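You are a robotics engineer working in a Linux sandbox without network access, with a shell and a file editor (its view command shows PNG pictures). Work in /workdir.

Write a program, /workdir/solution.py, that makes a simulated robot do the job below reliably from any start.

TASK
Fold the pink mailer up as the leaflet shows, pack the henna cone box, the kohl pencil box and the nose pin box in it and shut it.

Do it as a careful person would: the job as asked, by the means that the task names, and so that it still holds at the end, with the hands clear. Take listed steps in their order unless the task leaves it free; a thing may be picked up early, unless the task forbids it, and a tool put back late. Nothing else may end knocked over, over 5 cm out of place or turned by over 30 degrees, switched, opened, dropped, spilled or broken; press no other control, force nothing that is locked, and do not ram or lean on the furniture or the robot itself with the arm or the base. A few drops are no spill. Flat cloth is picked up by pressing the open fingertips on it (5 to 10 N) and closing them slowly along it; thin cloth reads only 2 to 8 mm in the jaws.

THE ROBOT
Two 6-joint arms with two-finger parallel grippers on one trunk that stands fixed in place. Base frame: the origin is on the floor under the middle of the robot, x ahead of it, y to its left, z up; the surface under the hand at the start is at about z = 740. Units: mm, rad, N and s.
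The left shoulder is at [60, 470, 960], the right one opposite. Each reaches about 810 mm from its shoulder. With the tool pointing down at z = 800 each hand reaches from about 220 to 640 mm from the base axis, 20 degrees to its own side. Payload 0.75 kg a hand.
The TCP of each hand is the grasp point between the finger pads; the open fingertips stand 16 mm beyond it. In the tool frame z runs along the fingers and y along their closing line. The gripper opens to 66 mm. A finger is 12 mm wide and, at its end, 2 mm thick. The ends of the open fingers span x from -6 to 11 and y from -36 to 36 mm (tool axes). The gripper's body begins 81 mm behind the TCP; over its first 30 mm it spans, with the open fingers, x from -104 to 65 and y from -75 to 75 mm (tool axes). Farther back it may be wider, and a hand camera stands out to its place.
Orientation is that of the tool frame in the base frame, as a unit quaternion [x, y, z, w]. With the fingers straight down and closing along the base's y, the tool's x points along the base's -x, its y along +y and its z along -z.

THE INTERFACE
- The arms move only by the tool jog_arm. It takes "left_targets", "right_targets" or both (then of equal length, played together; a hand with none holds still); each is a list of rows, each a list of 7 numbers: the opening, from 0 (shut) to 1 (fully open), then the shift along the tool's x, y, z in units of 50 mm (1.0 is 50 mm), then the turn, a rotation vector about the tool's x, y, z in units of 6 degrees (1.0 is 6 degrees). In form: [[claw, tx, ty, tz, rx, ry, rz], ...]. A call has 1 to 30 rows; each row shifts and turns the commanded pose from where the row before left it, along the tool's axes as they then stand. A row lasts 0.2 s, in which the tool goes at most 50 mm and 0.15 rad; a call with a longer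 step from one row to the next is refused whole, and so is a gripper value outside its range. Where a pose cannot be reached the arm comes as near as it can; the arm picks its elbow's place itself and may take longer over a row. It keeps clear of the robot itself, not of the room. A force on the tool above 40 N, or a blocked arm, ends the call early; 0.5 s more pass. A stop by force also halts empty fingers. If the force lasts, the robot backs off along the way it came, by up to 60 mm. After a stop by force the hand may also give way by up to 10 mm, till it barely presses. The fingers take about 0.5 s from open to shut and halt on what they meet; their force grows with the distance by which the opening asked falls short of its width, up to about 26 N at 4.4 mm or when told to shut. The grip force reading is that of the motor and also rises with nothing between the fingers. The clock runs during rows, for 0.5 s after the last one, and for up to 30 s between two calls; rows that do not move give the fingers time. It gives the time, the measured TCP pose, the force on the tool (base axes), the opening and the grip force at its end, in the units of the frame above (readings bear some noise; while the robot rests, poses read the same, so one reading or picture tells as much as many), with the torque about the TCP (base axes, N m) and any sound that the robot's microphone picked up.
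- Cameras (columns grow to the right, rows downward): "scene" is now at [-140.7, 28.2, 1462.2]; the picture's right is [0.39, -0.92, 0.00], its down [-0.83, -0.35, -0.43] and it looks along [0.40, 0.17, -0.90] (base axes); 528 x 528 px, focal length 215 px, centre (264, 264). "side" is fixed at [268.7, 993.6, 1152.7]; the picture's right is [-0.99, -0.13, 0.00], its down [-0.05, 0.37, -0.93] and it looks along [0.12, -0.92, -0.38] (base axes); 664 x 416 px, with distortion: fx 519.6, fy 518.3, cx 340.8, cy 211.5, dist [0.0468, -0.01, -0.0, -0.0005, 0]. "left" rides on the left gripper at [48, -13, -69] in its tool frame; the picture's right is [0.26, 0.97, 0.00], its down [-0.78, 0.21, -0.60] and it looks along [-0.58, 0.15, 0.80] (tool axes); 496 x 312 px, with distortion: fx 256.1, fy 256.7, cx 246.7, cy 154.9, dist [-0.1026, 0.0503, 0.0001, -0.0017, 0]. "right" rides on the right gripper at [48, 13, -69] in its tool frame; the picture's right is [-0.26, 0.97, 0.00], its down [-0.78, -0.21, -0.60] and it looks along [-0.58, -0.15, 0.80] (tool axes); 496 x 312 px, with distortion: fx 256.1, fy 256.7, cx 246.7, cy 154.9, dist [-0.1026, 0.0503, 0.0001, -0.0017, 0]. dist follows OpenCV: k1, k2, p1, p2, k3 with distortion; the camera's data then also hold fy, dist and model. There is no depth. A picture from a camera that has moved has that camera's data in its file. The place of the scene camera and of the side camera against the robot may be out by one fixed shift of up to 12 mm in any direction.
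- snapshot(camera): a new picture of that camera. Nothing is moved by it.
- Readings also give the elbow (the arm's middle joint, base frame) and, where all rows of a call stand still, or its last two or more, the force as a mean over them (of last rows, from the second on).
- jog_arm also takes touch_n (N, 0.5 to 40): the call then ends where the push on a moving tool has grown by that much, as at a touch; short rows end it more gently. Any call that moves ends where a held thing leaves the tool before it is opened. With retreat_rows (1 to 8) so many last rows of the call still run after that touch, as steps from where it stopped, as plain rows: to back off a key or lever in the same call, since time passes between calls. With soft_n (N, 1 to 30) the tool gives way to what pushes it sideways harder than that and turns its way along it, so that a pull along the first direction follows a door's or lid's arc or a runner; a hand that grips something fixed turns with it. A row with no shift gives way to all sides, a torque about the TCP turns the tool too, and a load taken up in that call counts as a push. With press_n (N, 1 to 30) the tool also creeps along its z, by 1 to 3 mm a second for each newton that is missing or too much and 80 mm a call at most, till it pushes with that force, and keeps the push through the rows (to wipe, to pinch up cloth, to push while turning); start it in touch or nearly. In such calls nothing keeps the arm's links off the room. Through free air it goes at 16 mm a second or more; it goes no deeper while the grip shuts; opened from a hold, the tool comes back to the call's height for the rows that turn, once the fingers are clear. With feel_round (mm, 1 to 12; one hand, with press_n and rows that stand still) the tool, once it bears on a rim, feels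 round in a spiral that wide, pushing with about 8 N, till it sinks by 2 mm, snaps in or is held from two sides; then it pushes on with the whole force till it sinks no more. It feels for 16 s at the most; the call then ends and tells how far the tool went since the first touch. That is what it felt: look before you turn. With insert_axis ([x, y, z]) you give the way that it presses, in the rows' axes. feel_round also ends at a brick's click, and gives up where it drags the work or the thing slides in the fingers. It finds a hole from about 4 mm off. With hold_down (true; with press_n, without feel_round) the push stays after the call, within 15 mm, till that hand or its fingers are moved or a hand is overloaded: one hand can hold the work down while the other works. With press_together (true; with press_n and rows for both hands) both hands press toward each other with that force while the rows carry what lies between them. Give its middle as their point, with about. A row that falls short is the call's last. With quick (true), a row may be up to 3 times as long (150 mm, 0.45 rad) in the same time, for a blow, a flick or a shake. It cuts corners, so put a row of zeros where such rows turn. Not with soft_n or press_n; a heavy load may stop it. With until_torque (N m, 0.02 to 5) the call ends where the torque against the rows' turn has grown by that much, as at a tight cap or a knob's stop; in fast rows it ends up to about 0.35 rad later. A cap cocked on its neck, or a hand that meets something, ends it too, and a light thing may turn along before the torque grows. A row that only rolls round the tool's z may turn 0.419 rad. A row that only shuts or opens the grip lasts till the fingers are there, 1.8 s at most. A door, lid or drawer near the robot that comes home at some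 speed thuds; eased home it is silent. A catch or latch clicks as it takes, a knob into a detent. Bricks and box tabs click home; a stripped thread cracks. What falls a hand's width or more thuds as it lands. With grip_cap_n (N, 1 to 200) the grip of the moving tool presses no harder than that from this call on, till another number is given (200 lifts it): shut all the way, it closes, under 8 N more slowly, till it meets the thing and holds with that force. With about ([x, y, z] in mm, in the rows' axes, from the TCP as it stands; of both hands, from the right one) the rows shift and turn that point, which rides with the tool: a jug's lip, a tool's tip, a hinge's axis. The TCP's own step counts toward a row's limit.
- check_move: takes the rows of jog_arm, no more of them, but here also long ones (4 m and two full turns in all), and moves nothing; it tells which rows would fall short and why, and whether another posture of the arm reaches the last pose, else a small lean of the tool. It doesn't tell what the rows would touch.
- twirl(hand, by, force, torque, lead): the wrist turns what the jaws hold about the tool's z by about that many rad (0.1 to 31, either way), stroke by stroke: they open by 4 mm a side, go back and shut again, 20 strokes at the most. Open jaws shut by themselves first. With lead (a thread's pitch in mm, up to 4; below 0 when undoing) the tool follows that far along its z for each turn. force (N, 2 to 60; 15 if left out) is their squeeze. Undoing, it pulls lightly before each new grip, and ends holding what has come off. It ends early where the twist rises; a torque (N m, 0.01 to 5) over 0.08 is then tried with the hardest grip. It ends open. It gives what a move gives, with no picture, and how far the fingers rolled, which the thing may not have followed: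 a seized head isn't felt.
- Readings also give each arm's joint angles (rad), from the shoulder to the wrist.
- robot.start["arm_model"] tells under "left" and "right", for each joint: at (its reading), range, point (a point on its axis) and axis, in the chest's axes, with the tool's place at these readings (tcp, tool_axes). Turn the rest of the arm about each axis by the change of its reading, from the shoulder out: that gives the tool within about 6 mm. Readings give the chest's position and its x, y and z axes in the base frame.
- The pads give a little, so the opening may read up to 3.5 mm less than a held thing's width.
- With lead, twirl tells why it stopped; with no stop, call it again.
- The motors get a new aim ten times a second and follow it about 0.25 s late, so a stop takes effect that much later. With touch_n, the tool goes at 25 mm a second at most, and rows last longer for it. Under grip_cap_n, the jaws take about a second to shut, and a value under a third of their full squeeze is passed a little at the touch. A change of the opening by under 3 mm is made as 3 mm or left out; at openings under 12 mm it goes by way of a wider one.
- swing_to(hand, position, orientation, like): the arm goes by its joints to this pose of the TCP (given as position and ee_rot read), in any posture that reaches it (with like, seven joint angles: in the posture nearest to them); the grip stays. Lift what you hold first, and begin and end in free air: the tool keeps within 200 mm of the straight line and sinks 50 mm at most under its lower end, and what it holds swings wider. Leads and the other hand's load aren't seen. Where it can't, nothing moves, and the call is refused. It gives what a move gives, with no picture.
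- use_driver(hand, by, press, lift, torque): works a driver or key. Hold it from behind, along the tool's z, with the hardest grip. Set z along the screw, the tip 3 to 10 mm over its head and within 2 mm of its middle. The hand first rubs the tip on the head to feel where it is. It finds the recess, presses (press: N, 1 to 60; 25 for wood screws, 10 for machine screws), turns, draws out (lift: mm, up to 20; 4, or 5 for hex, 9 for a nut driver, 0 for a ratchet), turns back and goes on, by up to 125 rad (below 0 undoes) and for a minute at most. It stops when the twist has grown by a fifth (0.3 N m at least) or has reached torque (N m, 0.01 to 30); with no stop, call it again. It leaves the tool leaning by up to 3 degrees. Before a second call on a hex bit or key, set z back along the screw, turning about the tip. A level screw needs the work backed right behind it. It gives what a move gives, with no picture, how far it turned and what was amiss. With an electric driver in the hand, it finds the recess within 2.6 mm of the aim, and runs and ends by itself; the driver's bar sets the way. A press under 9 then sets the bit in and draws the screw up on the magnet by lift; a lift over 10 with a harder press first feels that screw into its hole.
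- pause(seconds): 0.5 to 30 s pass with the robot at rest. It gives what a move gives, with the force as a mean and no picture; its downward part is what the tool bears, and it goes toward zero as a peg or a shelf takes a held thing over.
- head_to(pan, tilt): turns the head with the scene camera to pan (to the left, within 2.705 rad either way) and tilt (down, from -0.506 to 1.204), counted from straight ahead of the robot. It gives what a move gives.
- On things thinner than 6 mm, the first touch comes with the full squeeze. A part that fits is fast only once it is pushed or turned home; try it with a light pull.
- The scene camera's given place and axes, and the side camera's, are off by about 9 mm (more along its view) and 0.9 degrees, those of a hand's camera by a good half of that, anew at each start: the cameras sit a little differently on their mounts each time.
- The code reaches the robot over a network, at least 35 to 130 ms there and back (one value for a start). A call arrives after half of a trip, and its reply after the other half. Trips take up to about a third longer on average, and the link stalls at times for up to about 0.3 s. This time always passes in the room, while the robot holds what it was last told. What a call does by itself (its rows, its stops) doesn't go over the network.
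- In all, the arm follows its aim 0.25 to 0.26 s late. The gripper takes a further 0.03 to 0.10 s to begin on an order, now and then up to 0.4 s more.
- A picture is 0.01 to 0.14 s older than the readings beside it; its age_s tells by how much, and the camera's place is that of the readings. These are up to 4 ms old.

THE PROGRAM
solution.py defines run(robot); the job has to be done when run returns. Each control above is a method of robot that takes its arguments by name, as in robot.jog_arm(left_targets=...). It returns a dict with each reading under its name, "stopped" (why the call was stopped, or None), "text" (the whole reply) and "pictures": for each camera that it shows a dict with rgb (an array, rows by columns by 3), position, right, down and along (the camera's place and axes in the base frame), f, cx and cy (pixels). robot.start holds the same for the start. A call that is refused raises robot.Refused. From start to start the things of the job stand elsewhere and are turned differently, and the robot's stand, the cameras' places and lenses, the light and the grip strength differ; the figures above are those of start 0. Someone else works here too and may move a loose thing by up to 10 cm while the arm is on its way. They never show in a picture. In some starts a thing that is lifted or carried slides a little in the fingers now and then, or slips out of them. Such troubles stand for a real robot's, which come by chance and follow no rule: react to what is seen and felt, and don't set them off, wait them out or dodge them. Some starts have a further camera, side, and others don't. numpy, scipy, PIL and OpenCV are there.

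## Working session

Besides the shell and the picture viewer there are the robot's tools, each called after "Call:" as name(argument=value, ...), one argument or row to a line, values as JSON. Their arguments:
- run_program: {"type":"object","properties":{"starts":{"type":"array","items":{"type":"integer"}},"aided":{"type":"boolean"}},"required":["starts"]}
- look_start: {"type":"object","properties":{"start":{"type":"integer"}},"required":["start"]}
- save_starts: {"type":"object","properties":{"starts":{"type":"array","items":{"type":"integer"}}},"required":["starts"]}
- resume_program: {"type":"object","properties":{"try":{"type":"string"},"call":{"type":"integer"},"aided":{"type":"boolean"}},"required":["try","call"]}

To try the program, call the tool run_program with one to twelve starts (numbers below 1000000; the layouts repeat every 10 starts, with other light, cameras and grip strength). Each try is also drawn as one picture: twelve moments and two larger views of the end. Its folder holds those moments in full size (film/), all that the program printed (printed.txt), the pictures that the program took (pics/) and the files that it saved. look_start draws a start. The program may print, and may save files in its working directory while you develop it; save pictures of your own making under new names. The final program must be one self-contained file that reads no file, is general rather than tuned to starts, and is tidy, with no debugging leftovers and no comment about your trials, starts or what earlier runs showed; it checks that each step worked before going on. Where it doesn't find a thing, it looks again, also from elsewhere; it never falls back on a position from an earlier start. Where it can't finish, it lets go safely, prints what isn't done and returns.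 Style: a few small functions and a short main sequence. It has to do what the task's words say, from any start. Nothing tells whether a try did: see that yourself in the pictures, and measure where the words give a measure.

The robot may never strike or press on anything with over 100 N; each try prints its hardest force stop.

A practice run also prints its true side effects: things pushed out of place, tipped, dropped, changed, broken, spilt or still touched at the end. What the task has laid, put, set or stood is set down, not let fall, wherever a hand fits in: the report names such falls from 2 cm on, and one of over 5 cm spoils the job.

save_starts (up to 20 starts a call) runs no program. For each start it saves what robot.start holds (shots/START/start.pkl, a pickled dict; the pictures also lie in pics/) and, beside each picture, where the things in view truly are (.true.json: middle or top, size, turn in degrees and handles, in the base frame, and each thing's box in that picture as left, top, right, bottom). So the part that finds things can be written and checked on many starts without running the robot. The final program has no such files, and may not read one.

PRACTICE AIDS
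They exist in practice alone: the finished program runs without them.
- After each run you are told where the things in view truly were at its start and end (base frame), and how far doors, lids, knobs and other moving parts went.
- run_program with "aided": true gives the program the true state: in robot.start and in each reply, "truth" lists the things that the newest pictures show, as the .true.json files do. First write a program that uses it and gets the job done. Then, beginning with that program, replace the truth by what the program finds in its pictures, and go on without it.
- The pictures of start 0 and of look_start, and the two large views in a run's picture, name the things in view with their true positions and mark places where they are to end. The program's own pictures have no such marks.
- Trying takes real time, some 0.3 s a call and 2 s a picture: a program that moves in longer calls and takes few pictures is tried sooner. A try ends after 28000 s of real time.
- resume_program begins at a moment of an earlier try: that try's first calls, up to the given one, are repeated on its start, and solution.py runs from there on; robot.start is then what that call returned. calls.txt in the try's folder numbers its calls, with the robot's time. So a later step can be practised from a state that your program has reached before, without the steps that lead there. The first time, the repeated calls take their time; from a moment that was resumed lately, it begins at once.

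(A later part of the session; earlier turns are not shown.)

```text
truly, at the start (base frame, mm): pink mailer middle [354.0, 17.0, 741.0], turned -116.0 degrees; henna cone box middle [606.0, 277.0, 749.0], turned -106.0 degrees; pink mailer inside top [358.0, 15.0, 743.0], turned -116.0 degrees; kohl pencil box middle [584.0, -280.0, 748.0], turned -86.0 degrees; nose pin box middle [356.0, -233.0, 749.0], turned -170.0 degrees; pink mailer front wall middle [275.0, 56.0, 741.0], turned to 0.0 degrees (shut 90.0, open 0.0); pink mailer left front ear middle [329.0, 163.0, 741.0], turned to -0.0 degrees (shut 90.0, open 0.0); pink mailer left outer wall middle [412.0, 134.0, 741.0], turned to -0.0 degrees (shut 90.0, open 0.0); pink mailer right back ear middle [379.0, -129.0, 741.0], turned to 0.0 degrees (shut 90.0, open 0.0); pink mailer right inner wall middle [266.0, -162.0, 741.0], turned to 0.0 degrees (shut 90.0, open 0.0); pink mailer left wall top middle [427.0, 165.0, 741.0], turned to 0.0 degrees (shut 90.0, open 0.0); pink mailer right wall top middle [281.0, -131.0, 741.0], turned to 0.0 degrees (shut 90.0, open 0.0); pink mailer right lid wing middle [462.0, -159.0, 741.0], turned to 0.0 degrees (shut 90.0, open 0.0); pink mailer right outer wall middle [297.0, -100.0, 741.0], turned to -0.0 degrees (shut 90.0, open 0.0); pink mailer back wall middle [433.0, -22.0, 741.0], turned to -0.0 degrees (shut 90.0, open 0.0); pink mailer left back ear middle [485.0, 86.0, 741.0], turned to 0.0 degrees (shut 90.0, open 0.0)
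truly, at the end (base frame, mm): pink mailer middle [320.0, -9.0, 742.0], turned -62.0 degrees; henna cone box middle [317.0, -9.0, 752.0], turned -63.0 degrees; pink mailer inside top [324.0, -7.0, 743.0], turned -62.0 degrees; kohl pencil box middle [318.0, -11.0, 769.0], turned -62.0 degrees; nose pin box middle [322.0, -12.0, 786.0], turned -62.0 degrees; pink mailer left lid wing middle [318.0, 88.0, 863.0], turned to 90.6 degrees (shut 90.0, open 0.0); pink mailer right lid wing middle [399.0, -67.0, 863.0], turned to 88.0 degrees (shut 90.0, open 0.0); pink mailer right wall top middle [365.0, -93.0, 804.0], turned to 94.9 degrees (shut 90.0, open 0.0); pink mailer right front ear middle [337.0, -108.0, 772.0], turned to 89.5 degrees (shut 90.0, open 0.0); pink mailer right outer wall middle [366.0, -96.0, 773.0], turned to 89.6 degrees (shut 90.0, open 0.0); pink mailer right inner wall middle [363.0, -90.0, 773.0], turned to 85.1 degrees (shut 90.0, open 0.0); pink mailer tuck flap middle [367.0, 15.0, 929.0], turned to 65.2 degrees (shut 90.0, open 0.0); pink mailer left wall top middle [276.0, 75.0, 804.0], turned to 91.0 degrees (shut 90.0, open 0.0); pink mailer right back ear middle [392.0, -79.0, 771.0], turned to 89.5 degrees (shut 90.0, open 0.0); pink mailer left back ear middle [304.0, 90.0, 771.0], turned to 89.5 degrees (shut 90.0, open 0.0); pink mailer lid middle [379.0, 21.0, 859.0], turned to -10.7 degrees (shut 90.0, open 0.0)
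truly, parts that move: pink mailer front wall turns from 90 (shut) to 0 (open) degrees: 0 at the start, 0 to 142.2 on the way, 90 at the end; pink mailer left front ear turns from 90 (shut) to 0 (open) degrees: -0 at the start, -16.1 to 145.3 on the way, 89.5 at the end; pink mailer left outer wall turns from 90 (shut) to 0 (open) degrees: -0 at the start, -0 to 93.6 on the way, 89.6 at the end; pink mailer right back ear turns from 90 (shut) to 0 (open) degrees: 0 at the start, 0 to 153.9 on the way, 89.5 at the end; pink mailer right inner wall turns from 90 (shut) to 0 (open) degrees: 0 at the start, 0 to 140.2 on the way, 85.1 at the end; pink mailer left wall top turns from 90 (shut) to 0 (open) degrees: 0 at the start, -0.7 to 93.8 on the way, 91 at the end; pink mailer right wall top turns from 90 (shut) to 0 (open) degrees: 0 at the start, -4.4 to 95.1 on the way, 94.9 at the end; pink mailer right lid wing turns from 90 (shut) to 0 (open) degrees: 0 at the start, -0.1 to 156 on the way, 88 at the end
Stopped: the left hand cannot reach [268. 101. 852.]. Not done: shutting the lid.

start 119: the program ran to its end; ended at 1983 s after 1115 calls; force stops 0; side effects: none; picture: runs/104_start119/film.png
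truly, at the start (base frame, mm): pink mailer middle [297.0, 85.0, 741.0], turned -77.0 degrees; henna cone box middle [440.0, 471.0, 749.0], turned -11.0 degrees; pink mailer inside top [301.0, 86.0, 743.0], turned -77.0 degrees; kohl pencil box middle [581.0, -70.0, 748.0], turned 104.0 degrees; nose pin box middle [451.0, -140.0, 749.0], turned -161.0 degrees; pink mailer right wall top middle [334.0, -76.0, 741.0], turned to 0.0 degrees (shut 90.0, open 0.0); pink mailer right inner wall middle [341.0, -109.0, 741.0], turned to 0.0 degrees (shut 90.0, open 0.0); pink mailer right outer wall middle [326.0, -42.0, 741.0], turned to -0.0 degrees (shut 90.0, open 0.0); pink mailer right back ear middle [408.0, -13.0, 741.0], turned to 0.0 degrees (shut 90.0, open 0.0); pink mailer right front ear middle [239.0, -51.0, 741.0], turned to -0.0 degrees (shut 90.0, open 0.0); pink mailer right lid wing middle [492.0, 16.0, 741.0], turned to 0.0 degrees (shut 90.0, open 0.0); pink mailer left back ear middle [356.0, 221.0, 741.0], turned to 0.0 degrees (shut 90.0, open 0.0); pink mailer back wall middle [383.0, 104.0, 741.0], turned to -0.0 degrees (shut 90.0, open 0.0); pink mailer front wall middle [212.0, 65.0, 741.0], turned to 0.0 degrees (shut 90.0, open 0.0); pink mailer left outer wall middle [269.0, 212.0, 741.0], turned to -0.0 degrees (shut 90.0, open 0.0); pink mailer left wall top middle [261.0, 246.0, 741.0], turned to 0.0 degrees (shut 90.0, open 0.0)
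truly, at the end (base frame, mm): pink mailer middle [380.0, 18.0, 741.0], turned -90.0 degrees; henna cone box middle [377.0, 18.0, 752.0], turned -90.0 degrees; pink mailer inside top [384.0, 18.0, 743.0], turned -90.0 degrees; kohl pencil box middle [376.0, 20.0, 769.0], turned 90.0 degrees; nose pin box middle [376.0, 15.0, 786.0], turned -93.0 degrees; scrap tray middle [373.0, -320.0, 751.0], turned -90.0 degrees; pink mailer left wall top middle [379.0, 114.0, 804.0], turned to 90.8 degrees (shut 90.0, open 0.0); pink mailer right wall top middle [380.0, -77.0, 804.0], turned to 91.0 degrees (shut 90.0, open 0.0); pink mailer left front ear middle [348.0, 114.0, 772.0], turned to 89.5 degrees (shut 90.0, open 0.0); pink mailer left outer wall middle [379.0, 117.0, 773.0], turned to 89.6 degrees (shut 90.0, open 0.0); pink mailer right front ear middle [348.0, -77.0, 772.0], turned to 89.5 degrees (shut 90.0, open 0.0); pink mailer right outer wall middle [380.0, -80.0, 773.0], turned to 89.6 degrees (shut 90.0, open 0.0); pink mailer left lid wing middle [380.0, 105.0, 779.0], turned to 91.3 degrees (shut 90.0, open 0.0); pink mailer left inner wall middle [379.0, 110.0, 773.0], turned to 88.5 degrees (shut 90.0, open 0.0); pink mailer right lid wing middle [381.0, -69.0, 779.0], turned to 90.1 degrees (shut 90.0, open 0.0); pink mailer right inner wall middle [380.0, -73.0, 773.0], turned to 88.4 degrees (shut 90.0, open 0.0)
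truly, parts that move: pink mailer right wall top turns from 90 (shut) to 0 (open) degrees: 0 at the start, -3.9 to 94.5 on the way, 91 at the end; pink mailer right inner wall turns from 90 (shut) to 0 (open) degrees: 0 at the start, 0 to 139.7 on the way, 88.4 at the end; pink mailer right outer wall turns from 90 (shut) to 0 (open) degrees: -0 at the start, -0 to 90.5 on the way, 89.6 at the end; pink mailer right back ear turns from 90 (shut) to 0 (open) degrees: 0 at the start, 0 to 154.3 on the way, 89.5 at the end; pink mailer right front ear turns from 90 (shut) to 0 (open) degrees: -0 at the start, -22.9 to 142.4 on the way, 89.5 at the end; pink mailer right lid wing turns from 90 (shut) to 0 (open) degrees: 0 at the start, 0 to 156 on the way, 90.1 at the end; pink mailer left back ear turns from 90 (shut) to 0 (open) degrees: 0 at the start, 0 to 154.9 on the way, 89.5 at the end; pink mailer back wall turns from 90 (shut) to 0 (open) degrees: -0 at the start, -0 to 91.2 on the way, 91.1 at the end
The mailer is folded, packed and shut.

start 120: the program ran to its end; ended at 2261 s after 1301 calls; force stops 0; side effects: none; picture: runs/104_start120/film.png
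truly, at the start (base frame, mm): pink mailer middle [354.0, 168.0, 741.0], turned -71.0 degrees; henna cone box middle [319.0, 473.0, 749.0], turned 151.0 degrees; pink mailer inside top [357.0, 169.0, 743.0], turned -71.0 degrees; kohl pencil box middle [429.0, -138.0, 748.0], turned -61.0 degrees; nose pin box middle [543.0, -104.0, 749.0], turned -55.0 degrees; pink mailer right front ear middle [310.0, 27.0, 741.0], turned to -0.0 degrees (shut 90.0, open 0.0); pink mailer right outer wall middle [395.0, 45.0, 741.0], turned to -0.0 degrees (shut 90.0, open 0.0); pink mailer right wall top middle [406.0, 12.0, 741.0], turned to 0.0 degrees (shut 90.0, open 0.0); pink mailer right inner wall middle [417.0, -21.0, 741.0], turned to 0.0 degrees (shut 90.0, open 0.0); pink mailer front wall middle [270.0, 140.0, 741.0], turned to 0.0 degrees (shut 90.0, open 0.0); pink mailer left outer wall middle [312.0, 291.0, 741.0], turned to -0.0 degrees (shut 90.0, open 0.0); pink mailer left wall top middle [301.0, 324.0, 741.0], turned to 0.0 degrees (shut 90.0, open 0.0); pink mailer left back ear middle [397.0, 309.0, 741.0], turned to 0.0 degrees (shut 90.0, open 0.0); pink mailer right back ear middle [474.0, 82.0, 741.0], turned to 0.0 degrees (shut 90.0, open 0.0); pink mailer left inner wall middle [290.0, 357.0, 741.0], turned to 0.0 degrees (shut 90.0, open 0.0); pink mailer left front ear middle [233.0, 254.0, 741.0], turned to -0.0 degrees (shut 90.0, open 0.0)
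truly, at the end (base frame, mm): pink mailer middle [354.0, 19.0, 742.0], turned -90.0 degrees; henna cone box middle [353.0, 21.0, 752.0], turned 90.0 degrees; pink mailer inside top [358.0, 19.0, 743.0], turned -90.0 degrees; kohl pencil box middle [353.0, 13.0, 769.0], turned 91.0 degrees; nose pin box middle [351.0, 13.0, 786.0], turned 87.0 degrees; pink mailer left wall top middle [354.0, 115.0, 804.0], turned to 91.0 degrees (shut 90.0, open 0.0); scrap tray middle [373.0, -320.0, 751.0], turned -90.0 degrees; pink mailer right wall top middle [355.0, -76.0, 804.0], turned to 94.9 degrees (shut 90.0, open 0.0); pink mailer left outer wall middle [354.0, 118.0, 773.0], turned to 89.6 degrees (shut 90.0, open 0.0); pink mailer right outer wall middle [355.0, -79.0, 773.0], turned to 89.6 degrees (shut 90.0, open 0.0); pink mailer left front ear middle [322.0, 114.0, 772.0], turned to 89.5 degrees (shut 90.0, open 0.0); pink mailer left lid wing middle [355.0, 106.0, 779.0], turned to 91.1 degrees (shut 90.0, open 0.0); pink mailer right front ear middle [323.0, -76.0, 772.0], turned to 89.5 degrees (shut 90.0, open 0.0); pink mailer left inner wall middle [354.0, 111.0, 773.0], turned to 88.3 degrees (shut 90.0, open 0.0); pink mailer right lid wing middle [356.0, -67.0, 779.0], turned to 90.8 degrees (shut 90.0, open 0.0); pink mailer right inner wall middle [355.0, -73.0, 773.0], turned to 85.5 degrees (shut 90.0, open 0.0)
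truly, parts that move: pink mailer right front ear turns from 90 (shut) to 0 (open) degrees: -0 at the start, -14.8 to 144.3 on the way, 89.5 at the end; pink mailer right outer wall turns from 90 (shut) to 0 (open) degrees: -0 at the start, -0 to 90.5 on the way, 89.6 at the end; pink mailer right wall top turns from 90 (shut) to 0 (open) degrees: 0 at the start, 0 to 95.1 on the way, 94.9 at the end; pink mailer right inner wall turns from 90 (shut) to 0 (open) degrees: 0 at the start, 0 to 136.7 on the way, 85.5 at the end; pink mailer front wall turns from 90 (shut) to 0 (open) degrees: 0 at the start, 0 to 142.1 on the way, 89.3 at the end; pink mailer left outer wall turns from 90 (shut) to 0 (open) degrees: -0 at the start, -0 to 93.2 on the way, 89.6 at the end; pink mailer left wall top turns from 90 (shut) to 0 (open) degrees: 0 at the start, -2.1 to 94.1 on the way, 91 at the end; pink mailer left back ear turns from 90 (shut) to 0 (open) degrees: 0 at the start, 0 to 157.8 on the way, 89.5 at the end
The mailer is folded, packed and shut.

start 121: the program ran to its end; ended at 2059 s after 1132 calls; force stops 0; side effects: none; picture: runs/104_start121/film.png
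truly, at the start (base frame, mm): pink mailer middle [310.0, 72.0, 741.0], turned -54.0 degrees; henna cone box middle [597.0, 389.0, 749.0], turned 56.0 degrees; pink mailer inside top [313.0, 75.0, 743.0], turned -54.0 degrees; kohl pencil box middle [447.0, -253.0, 748.0], turned 32.0 degrees; nose pin box middle [592.0, -83.0, 749.0], turned -147.0 degrees; pink mailer left lid wing middle [385.0, 265.0, 741.0], turned to 0.0 degrees (shut 90.0, open 0.0); pink mailer lid middle [450.0, 176.0, 741.0], turned to -0.0 degrees (shut 90.0, open 0.0); pink mailer tuck flap middle [517.0, 224.0, 741.0], turned to -0.0 degrees (shut 90.0, open 0.0); pink mailer left back ear middle [309.0, 220.0, 741.0], turned to 0.0 degrees (shut 90.0, open 0.0); pink mailer back wall middle [381.0, 125.0, 741.0], turned to -0.0 degrees (shut 90.0, open 0.0); pink mailer right front ear middle [310.0, -76.0, 741.0], turned to -0.0 degrees (shut 90.0, open 0.0); pink mailer right wall top middle [407.0, -61.0, 741.0], turned to 0.0 degrees (shut 90.0, open 0.0); pink mailer right inner wall middle [427.0, -88.0, 741.0], turned to 0.0 degrees (shut 90.0, open 0.0); pink mailer right outer wall middle [386.0, -32.0, 741.0], turned to -0.0 degrees (shut 90.0, open 0.0); pink mailer right lid wing middle [516.0, 87.0, 741.0], turned to 0.0 degrees (shut 90.0, open 0.0); pink mailer left outer wall middle [233.0, 177.0, 741.0], turned to -0.0 degrees (shut 90.0, open 0.0)
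truly, at the end (base frame, mm): pink mailer middle [336.0, -3.0, 742.0], turned -64.0 degrees; henna cone box middle [335.0, 0.0, 752.0], turned 116.0 degrees; pink mailer inside top [340.0, -2.0, 743.0], turned -64.0 degrees; kohl pencil box middle [331.0, -8.0, 769.0], turned -62.0 degrees; nose pin box middle [331.0, -6.0, 786.0], turned -61.0 degrees; pink mailer right lid wing middle [412.0, -64.0, 863.0], turned to 88.9 degrees (shut 90.0, open 0.0); pink mailer left lid wing middle [335.0, 92.0, 863.0], turned to 90.9 degrees (shut 90.0, open 0.0); pink mailer right wall top middle [378.0, -89.0, 804.0], turned to 94.8 degrees (shut 90.0, open 0.0); pink mailer left wall top middle [294.0, 82.0, 804.0], turned to 90.9 degrees (shut 90.0, open 0.0); pink mailer right outer wall middle [380.0, -92.0, 773.0], turned to 89.6 degrees (shut 90.0, open 0.0); pink mailer left outer wall middle [293.0, 85.0, 773.0], turned to 89.6 degrees (shut 90.0, open 0.0); pink mailer right inner wall middle [377.0, -86.0, 773.0], turned to 85.1 degrees (shut 90.0, open 0.0); pink mailer left inner wall middle [296.0, 78.0, 773.0], turned to 88.4 degrees (shut 90.0, open 0.0); pink mailer left front ear middle [266.0, 68.0, 772.0], turned to 89.5 degrees (shut 90.0, open 0.0); pink mailer right front ear middle [350.0, -103.0, 772.0], turned to 89.5 degrees (shut 90.0, open 0.0); pink mailer right back ear middle [406.0, -75.0, 771.0], turned to 89.5 degrees (shut 90.0, open 0.0)
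truly, parts that move: pink mailer left lid wing turns from 90 (shut) to 0 (open) degrees: 0 at the start, 0 to 157.6 on the way, 90.9 at the end; pink mailer lid turns from 90 (shut) to 0 (open) degrees: -0 at the start, -94.9 to 9.9 on the way, -9.5 at the end; pink mailer tuck flap turns from 90 (shut) to 0 (open) degrees: -0 at the start, -0 to 111 on the way, 63.7 at the end; pink mailer left back ear turns from 90 (shut) to 0 (open) degrees: 0 at the start, 0 to 154 on the way, 89.5 at the end; pink mailer back wall turns from 90 (shut) to 0 (open) degrees: -0 at the start, -0 to 91.1 on the way, 90.7 at the end; pink mailer right front ear turns from 90 (shut) to 0 (open) degrees: -0 at the start, -17 to 146 on the way, 89.5 at the end; pink mailer right wall top turns from 90 (shut) to 0 (open) degrees: 0 at the start, -2.4 to 95 on the way, 94.8 at the end; pink mailer right inner wall turns from 90 (shut) to 0 (open) degrees: 0 at the start, 0 to 138.9 on the way, 85.1 at the end
Stopped: the left hand cannot reach [281. 105. 804.]. Not done: shutting the lid.
```

```bash
cd /workdir; ls; wc -l core.py boxes.py job.py solution.py
```

```text
__pycache__
ba.pkl
ba.py
boxes.py
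cal1.py
cand.py
clear.py
core.py
core_065.py
core_070.py
core_071.py
core_084.py
core_085.py
core_086.py
core_087.py
cq.py
cq2.py
dev.py
devsol.py
dragchk.py
dry.py
e86.py
e87.py
e88.py
e89.py
e90.py
e91.py
ed.py
ev.py
ev2.py
ev3.py
exp1.py
final.py
fing.py
fing2.py
fing3.py
fitk.py
hh.py
job.py
job_065.py
job_070.py
job_071.py
job_084.py
job_085.py
job_086.py
job_087.py
job_old4.py
job_old5.py
lay.py
lg.py
lib0.py
lidchk.py
lo.sh
merge.py
mk.py
montage.py
pics
rs.py
runs
shots
show.py
sol_089.py
sol_091.py
sol_094.py
sol_101.py
sol_102.py
sol_104.py
solution.py
start0
t1.py
t10.py
t11.py
t12.py
t13.py
t14.py
t15.py
t16.py
t17.py
t2.py
t20.py
t21.py
t22.py
t3.py
t30.py
t31.py
t32.py
t33.py
t34.py
t35.py
t36.py
t37.py
t38.py
t39.py
t4.py
t40.py
t5.py
t6.py
t7.py
t8.py
t9.py
v
vl.py
vw.py
   814 core.py
    64 boxes.py
   962 job.py
  1818 solution.py
  3658 total
 CREASE MODEL: constant yield moment (~0.28 Nm/165mm), spring-back 0.36*max+7.5; fingertip outside mu~0.5. Flap couple crease OK (061 crease_flap=753, rest 66). Tuck needs lid pre-set (shut it with flap outside, hold 4 s).
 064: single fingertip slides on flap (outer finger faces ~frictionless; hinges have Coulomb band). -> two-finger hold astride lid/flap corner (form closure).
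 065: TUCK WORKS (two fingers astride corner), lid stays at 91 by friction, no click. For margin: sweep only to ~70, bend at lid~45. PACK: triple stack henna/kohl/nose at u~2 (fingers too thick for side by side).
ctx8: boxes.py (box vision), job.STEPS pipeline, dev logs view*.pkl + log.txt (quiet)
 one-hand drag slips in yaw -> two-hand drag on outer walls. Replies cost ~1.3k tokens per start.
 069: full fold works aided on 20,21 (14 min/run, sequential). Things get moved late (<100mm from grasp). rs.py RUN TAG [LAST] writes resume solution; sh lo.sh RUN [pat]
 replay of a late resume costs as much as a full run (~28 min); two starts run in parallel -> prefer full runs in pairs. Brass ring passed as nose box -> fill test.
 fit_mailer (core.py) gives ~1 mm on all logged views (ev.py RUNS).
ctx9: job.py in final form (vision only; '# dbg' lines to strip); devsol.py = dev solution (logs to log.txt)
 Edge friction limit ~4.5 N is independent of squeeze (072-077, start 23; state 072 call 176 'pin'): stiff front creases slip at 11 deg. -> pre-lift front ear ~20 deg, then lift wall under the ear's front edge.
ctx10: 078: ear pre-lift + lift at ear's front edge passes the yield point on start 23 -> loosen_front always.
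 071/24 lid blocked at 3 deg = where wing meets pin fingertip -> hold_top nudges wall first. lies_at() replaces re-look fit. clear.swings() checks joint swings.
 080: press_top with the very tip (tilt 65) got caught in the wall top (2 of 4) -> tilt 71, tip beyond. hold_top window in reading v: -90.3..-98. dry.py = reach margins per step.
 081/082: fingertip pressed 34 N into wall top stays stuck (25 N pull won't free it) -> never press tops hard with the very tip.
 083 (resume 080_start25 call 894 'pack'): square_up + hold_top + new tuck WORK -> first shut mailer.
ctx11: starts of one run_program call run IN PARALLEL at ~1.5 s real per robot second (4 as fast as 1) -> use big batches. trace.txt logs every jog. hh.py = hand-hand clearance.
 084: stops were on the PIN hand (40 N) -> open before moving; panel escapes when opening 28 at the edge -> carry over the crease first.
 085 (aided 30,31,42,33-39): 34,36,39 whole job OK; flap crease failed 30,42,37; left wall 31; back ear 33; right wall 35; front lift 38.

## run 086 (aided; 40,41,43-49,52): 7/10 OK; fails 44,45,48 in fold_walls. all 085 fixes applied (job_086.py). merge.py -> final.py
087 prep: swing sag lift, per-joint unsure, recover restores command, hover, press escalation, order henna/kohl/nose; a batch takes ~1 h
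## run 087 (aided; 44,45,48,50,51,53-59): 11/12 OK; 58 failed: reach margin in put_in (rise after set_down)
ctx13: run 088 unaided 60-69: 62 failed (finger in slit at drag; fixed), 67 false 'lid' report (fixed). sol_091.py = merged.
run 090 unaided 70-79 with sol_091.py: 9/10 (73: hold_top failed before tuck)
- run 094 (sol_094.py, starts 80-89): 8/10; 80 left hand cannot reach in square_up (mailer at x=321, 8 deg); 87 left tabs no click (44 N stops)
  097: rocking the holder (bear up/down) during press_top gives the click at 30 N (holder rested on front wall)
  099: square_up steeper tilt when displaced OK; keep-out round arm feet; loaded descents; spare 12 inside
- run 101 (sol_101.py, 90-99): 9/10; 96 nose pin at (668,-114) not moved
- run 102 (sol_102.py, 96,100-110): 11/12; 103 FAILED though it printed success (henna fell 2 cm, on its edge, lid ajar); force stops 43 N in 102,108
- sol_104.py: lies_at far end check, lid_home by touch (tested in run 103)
```

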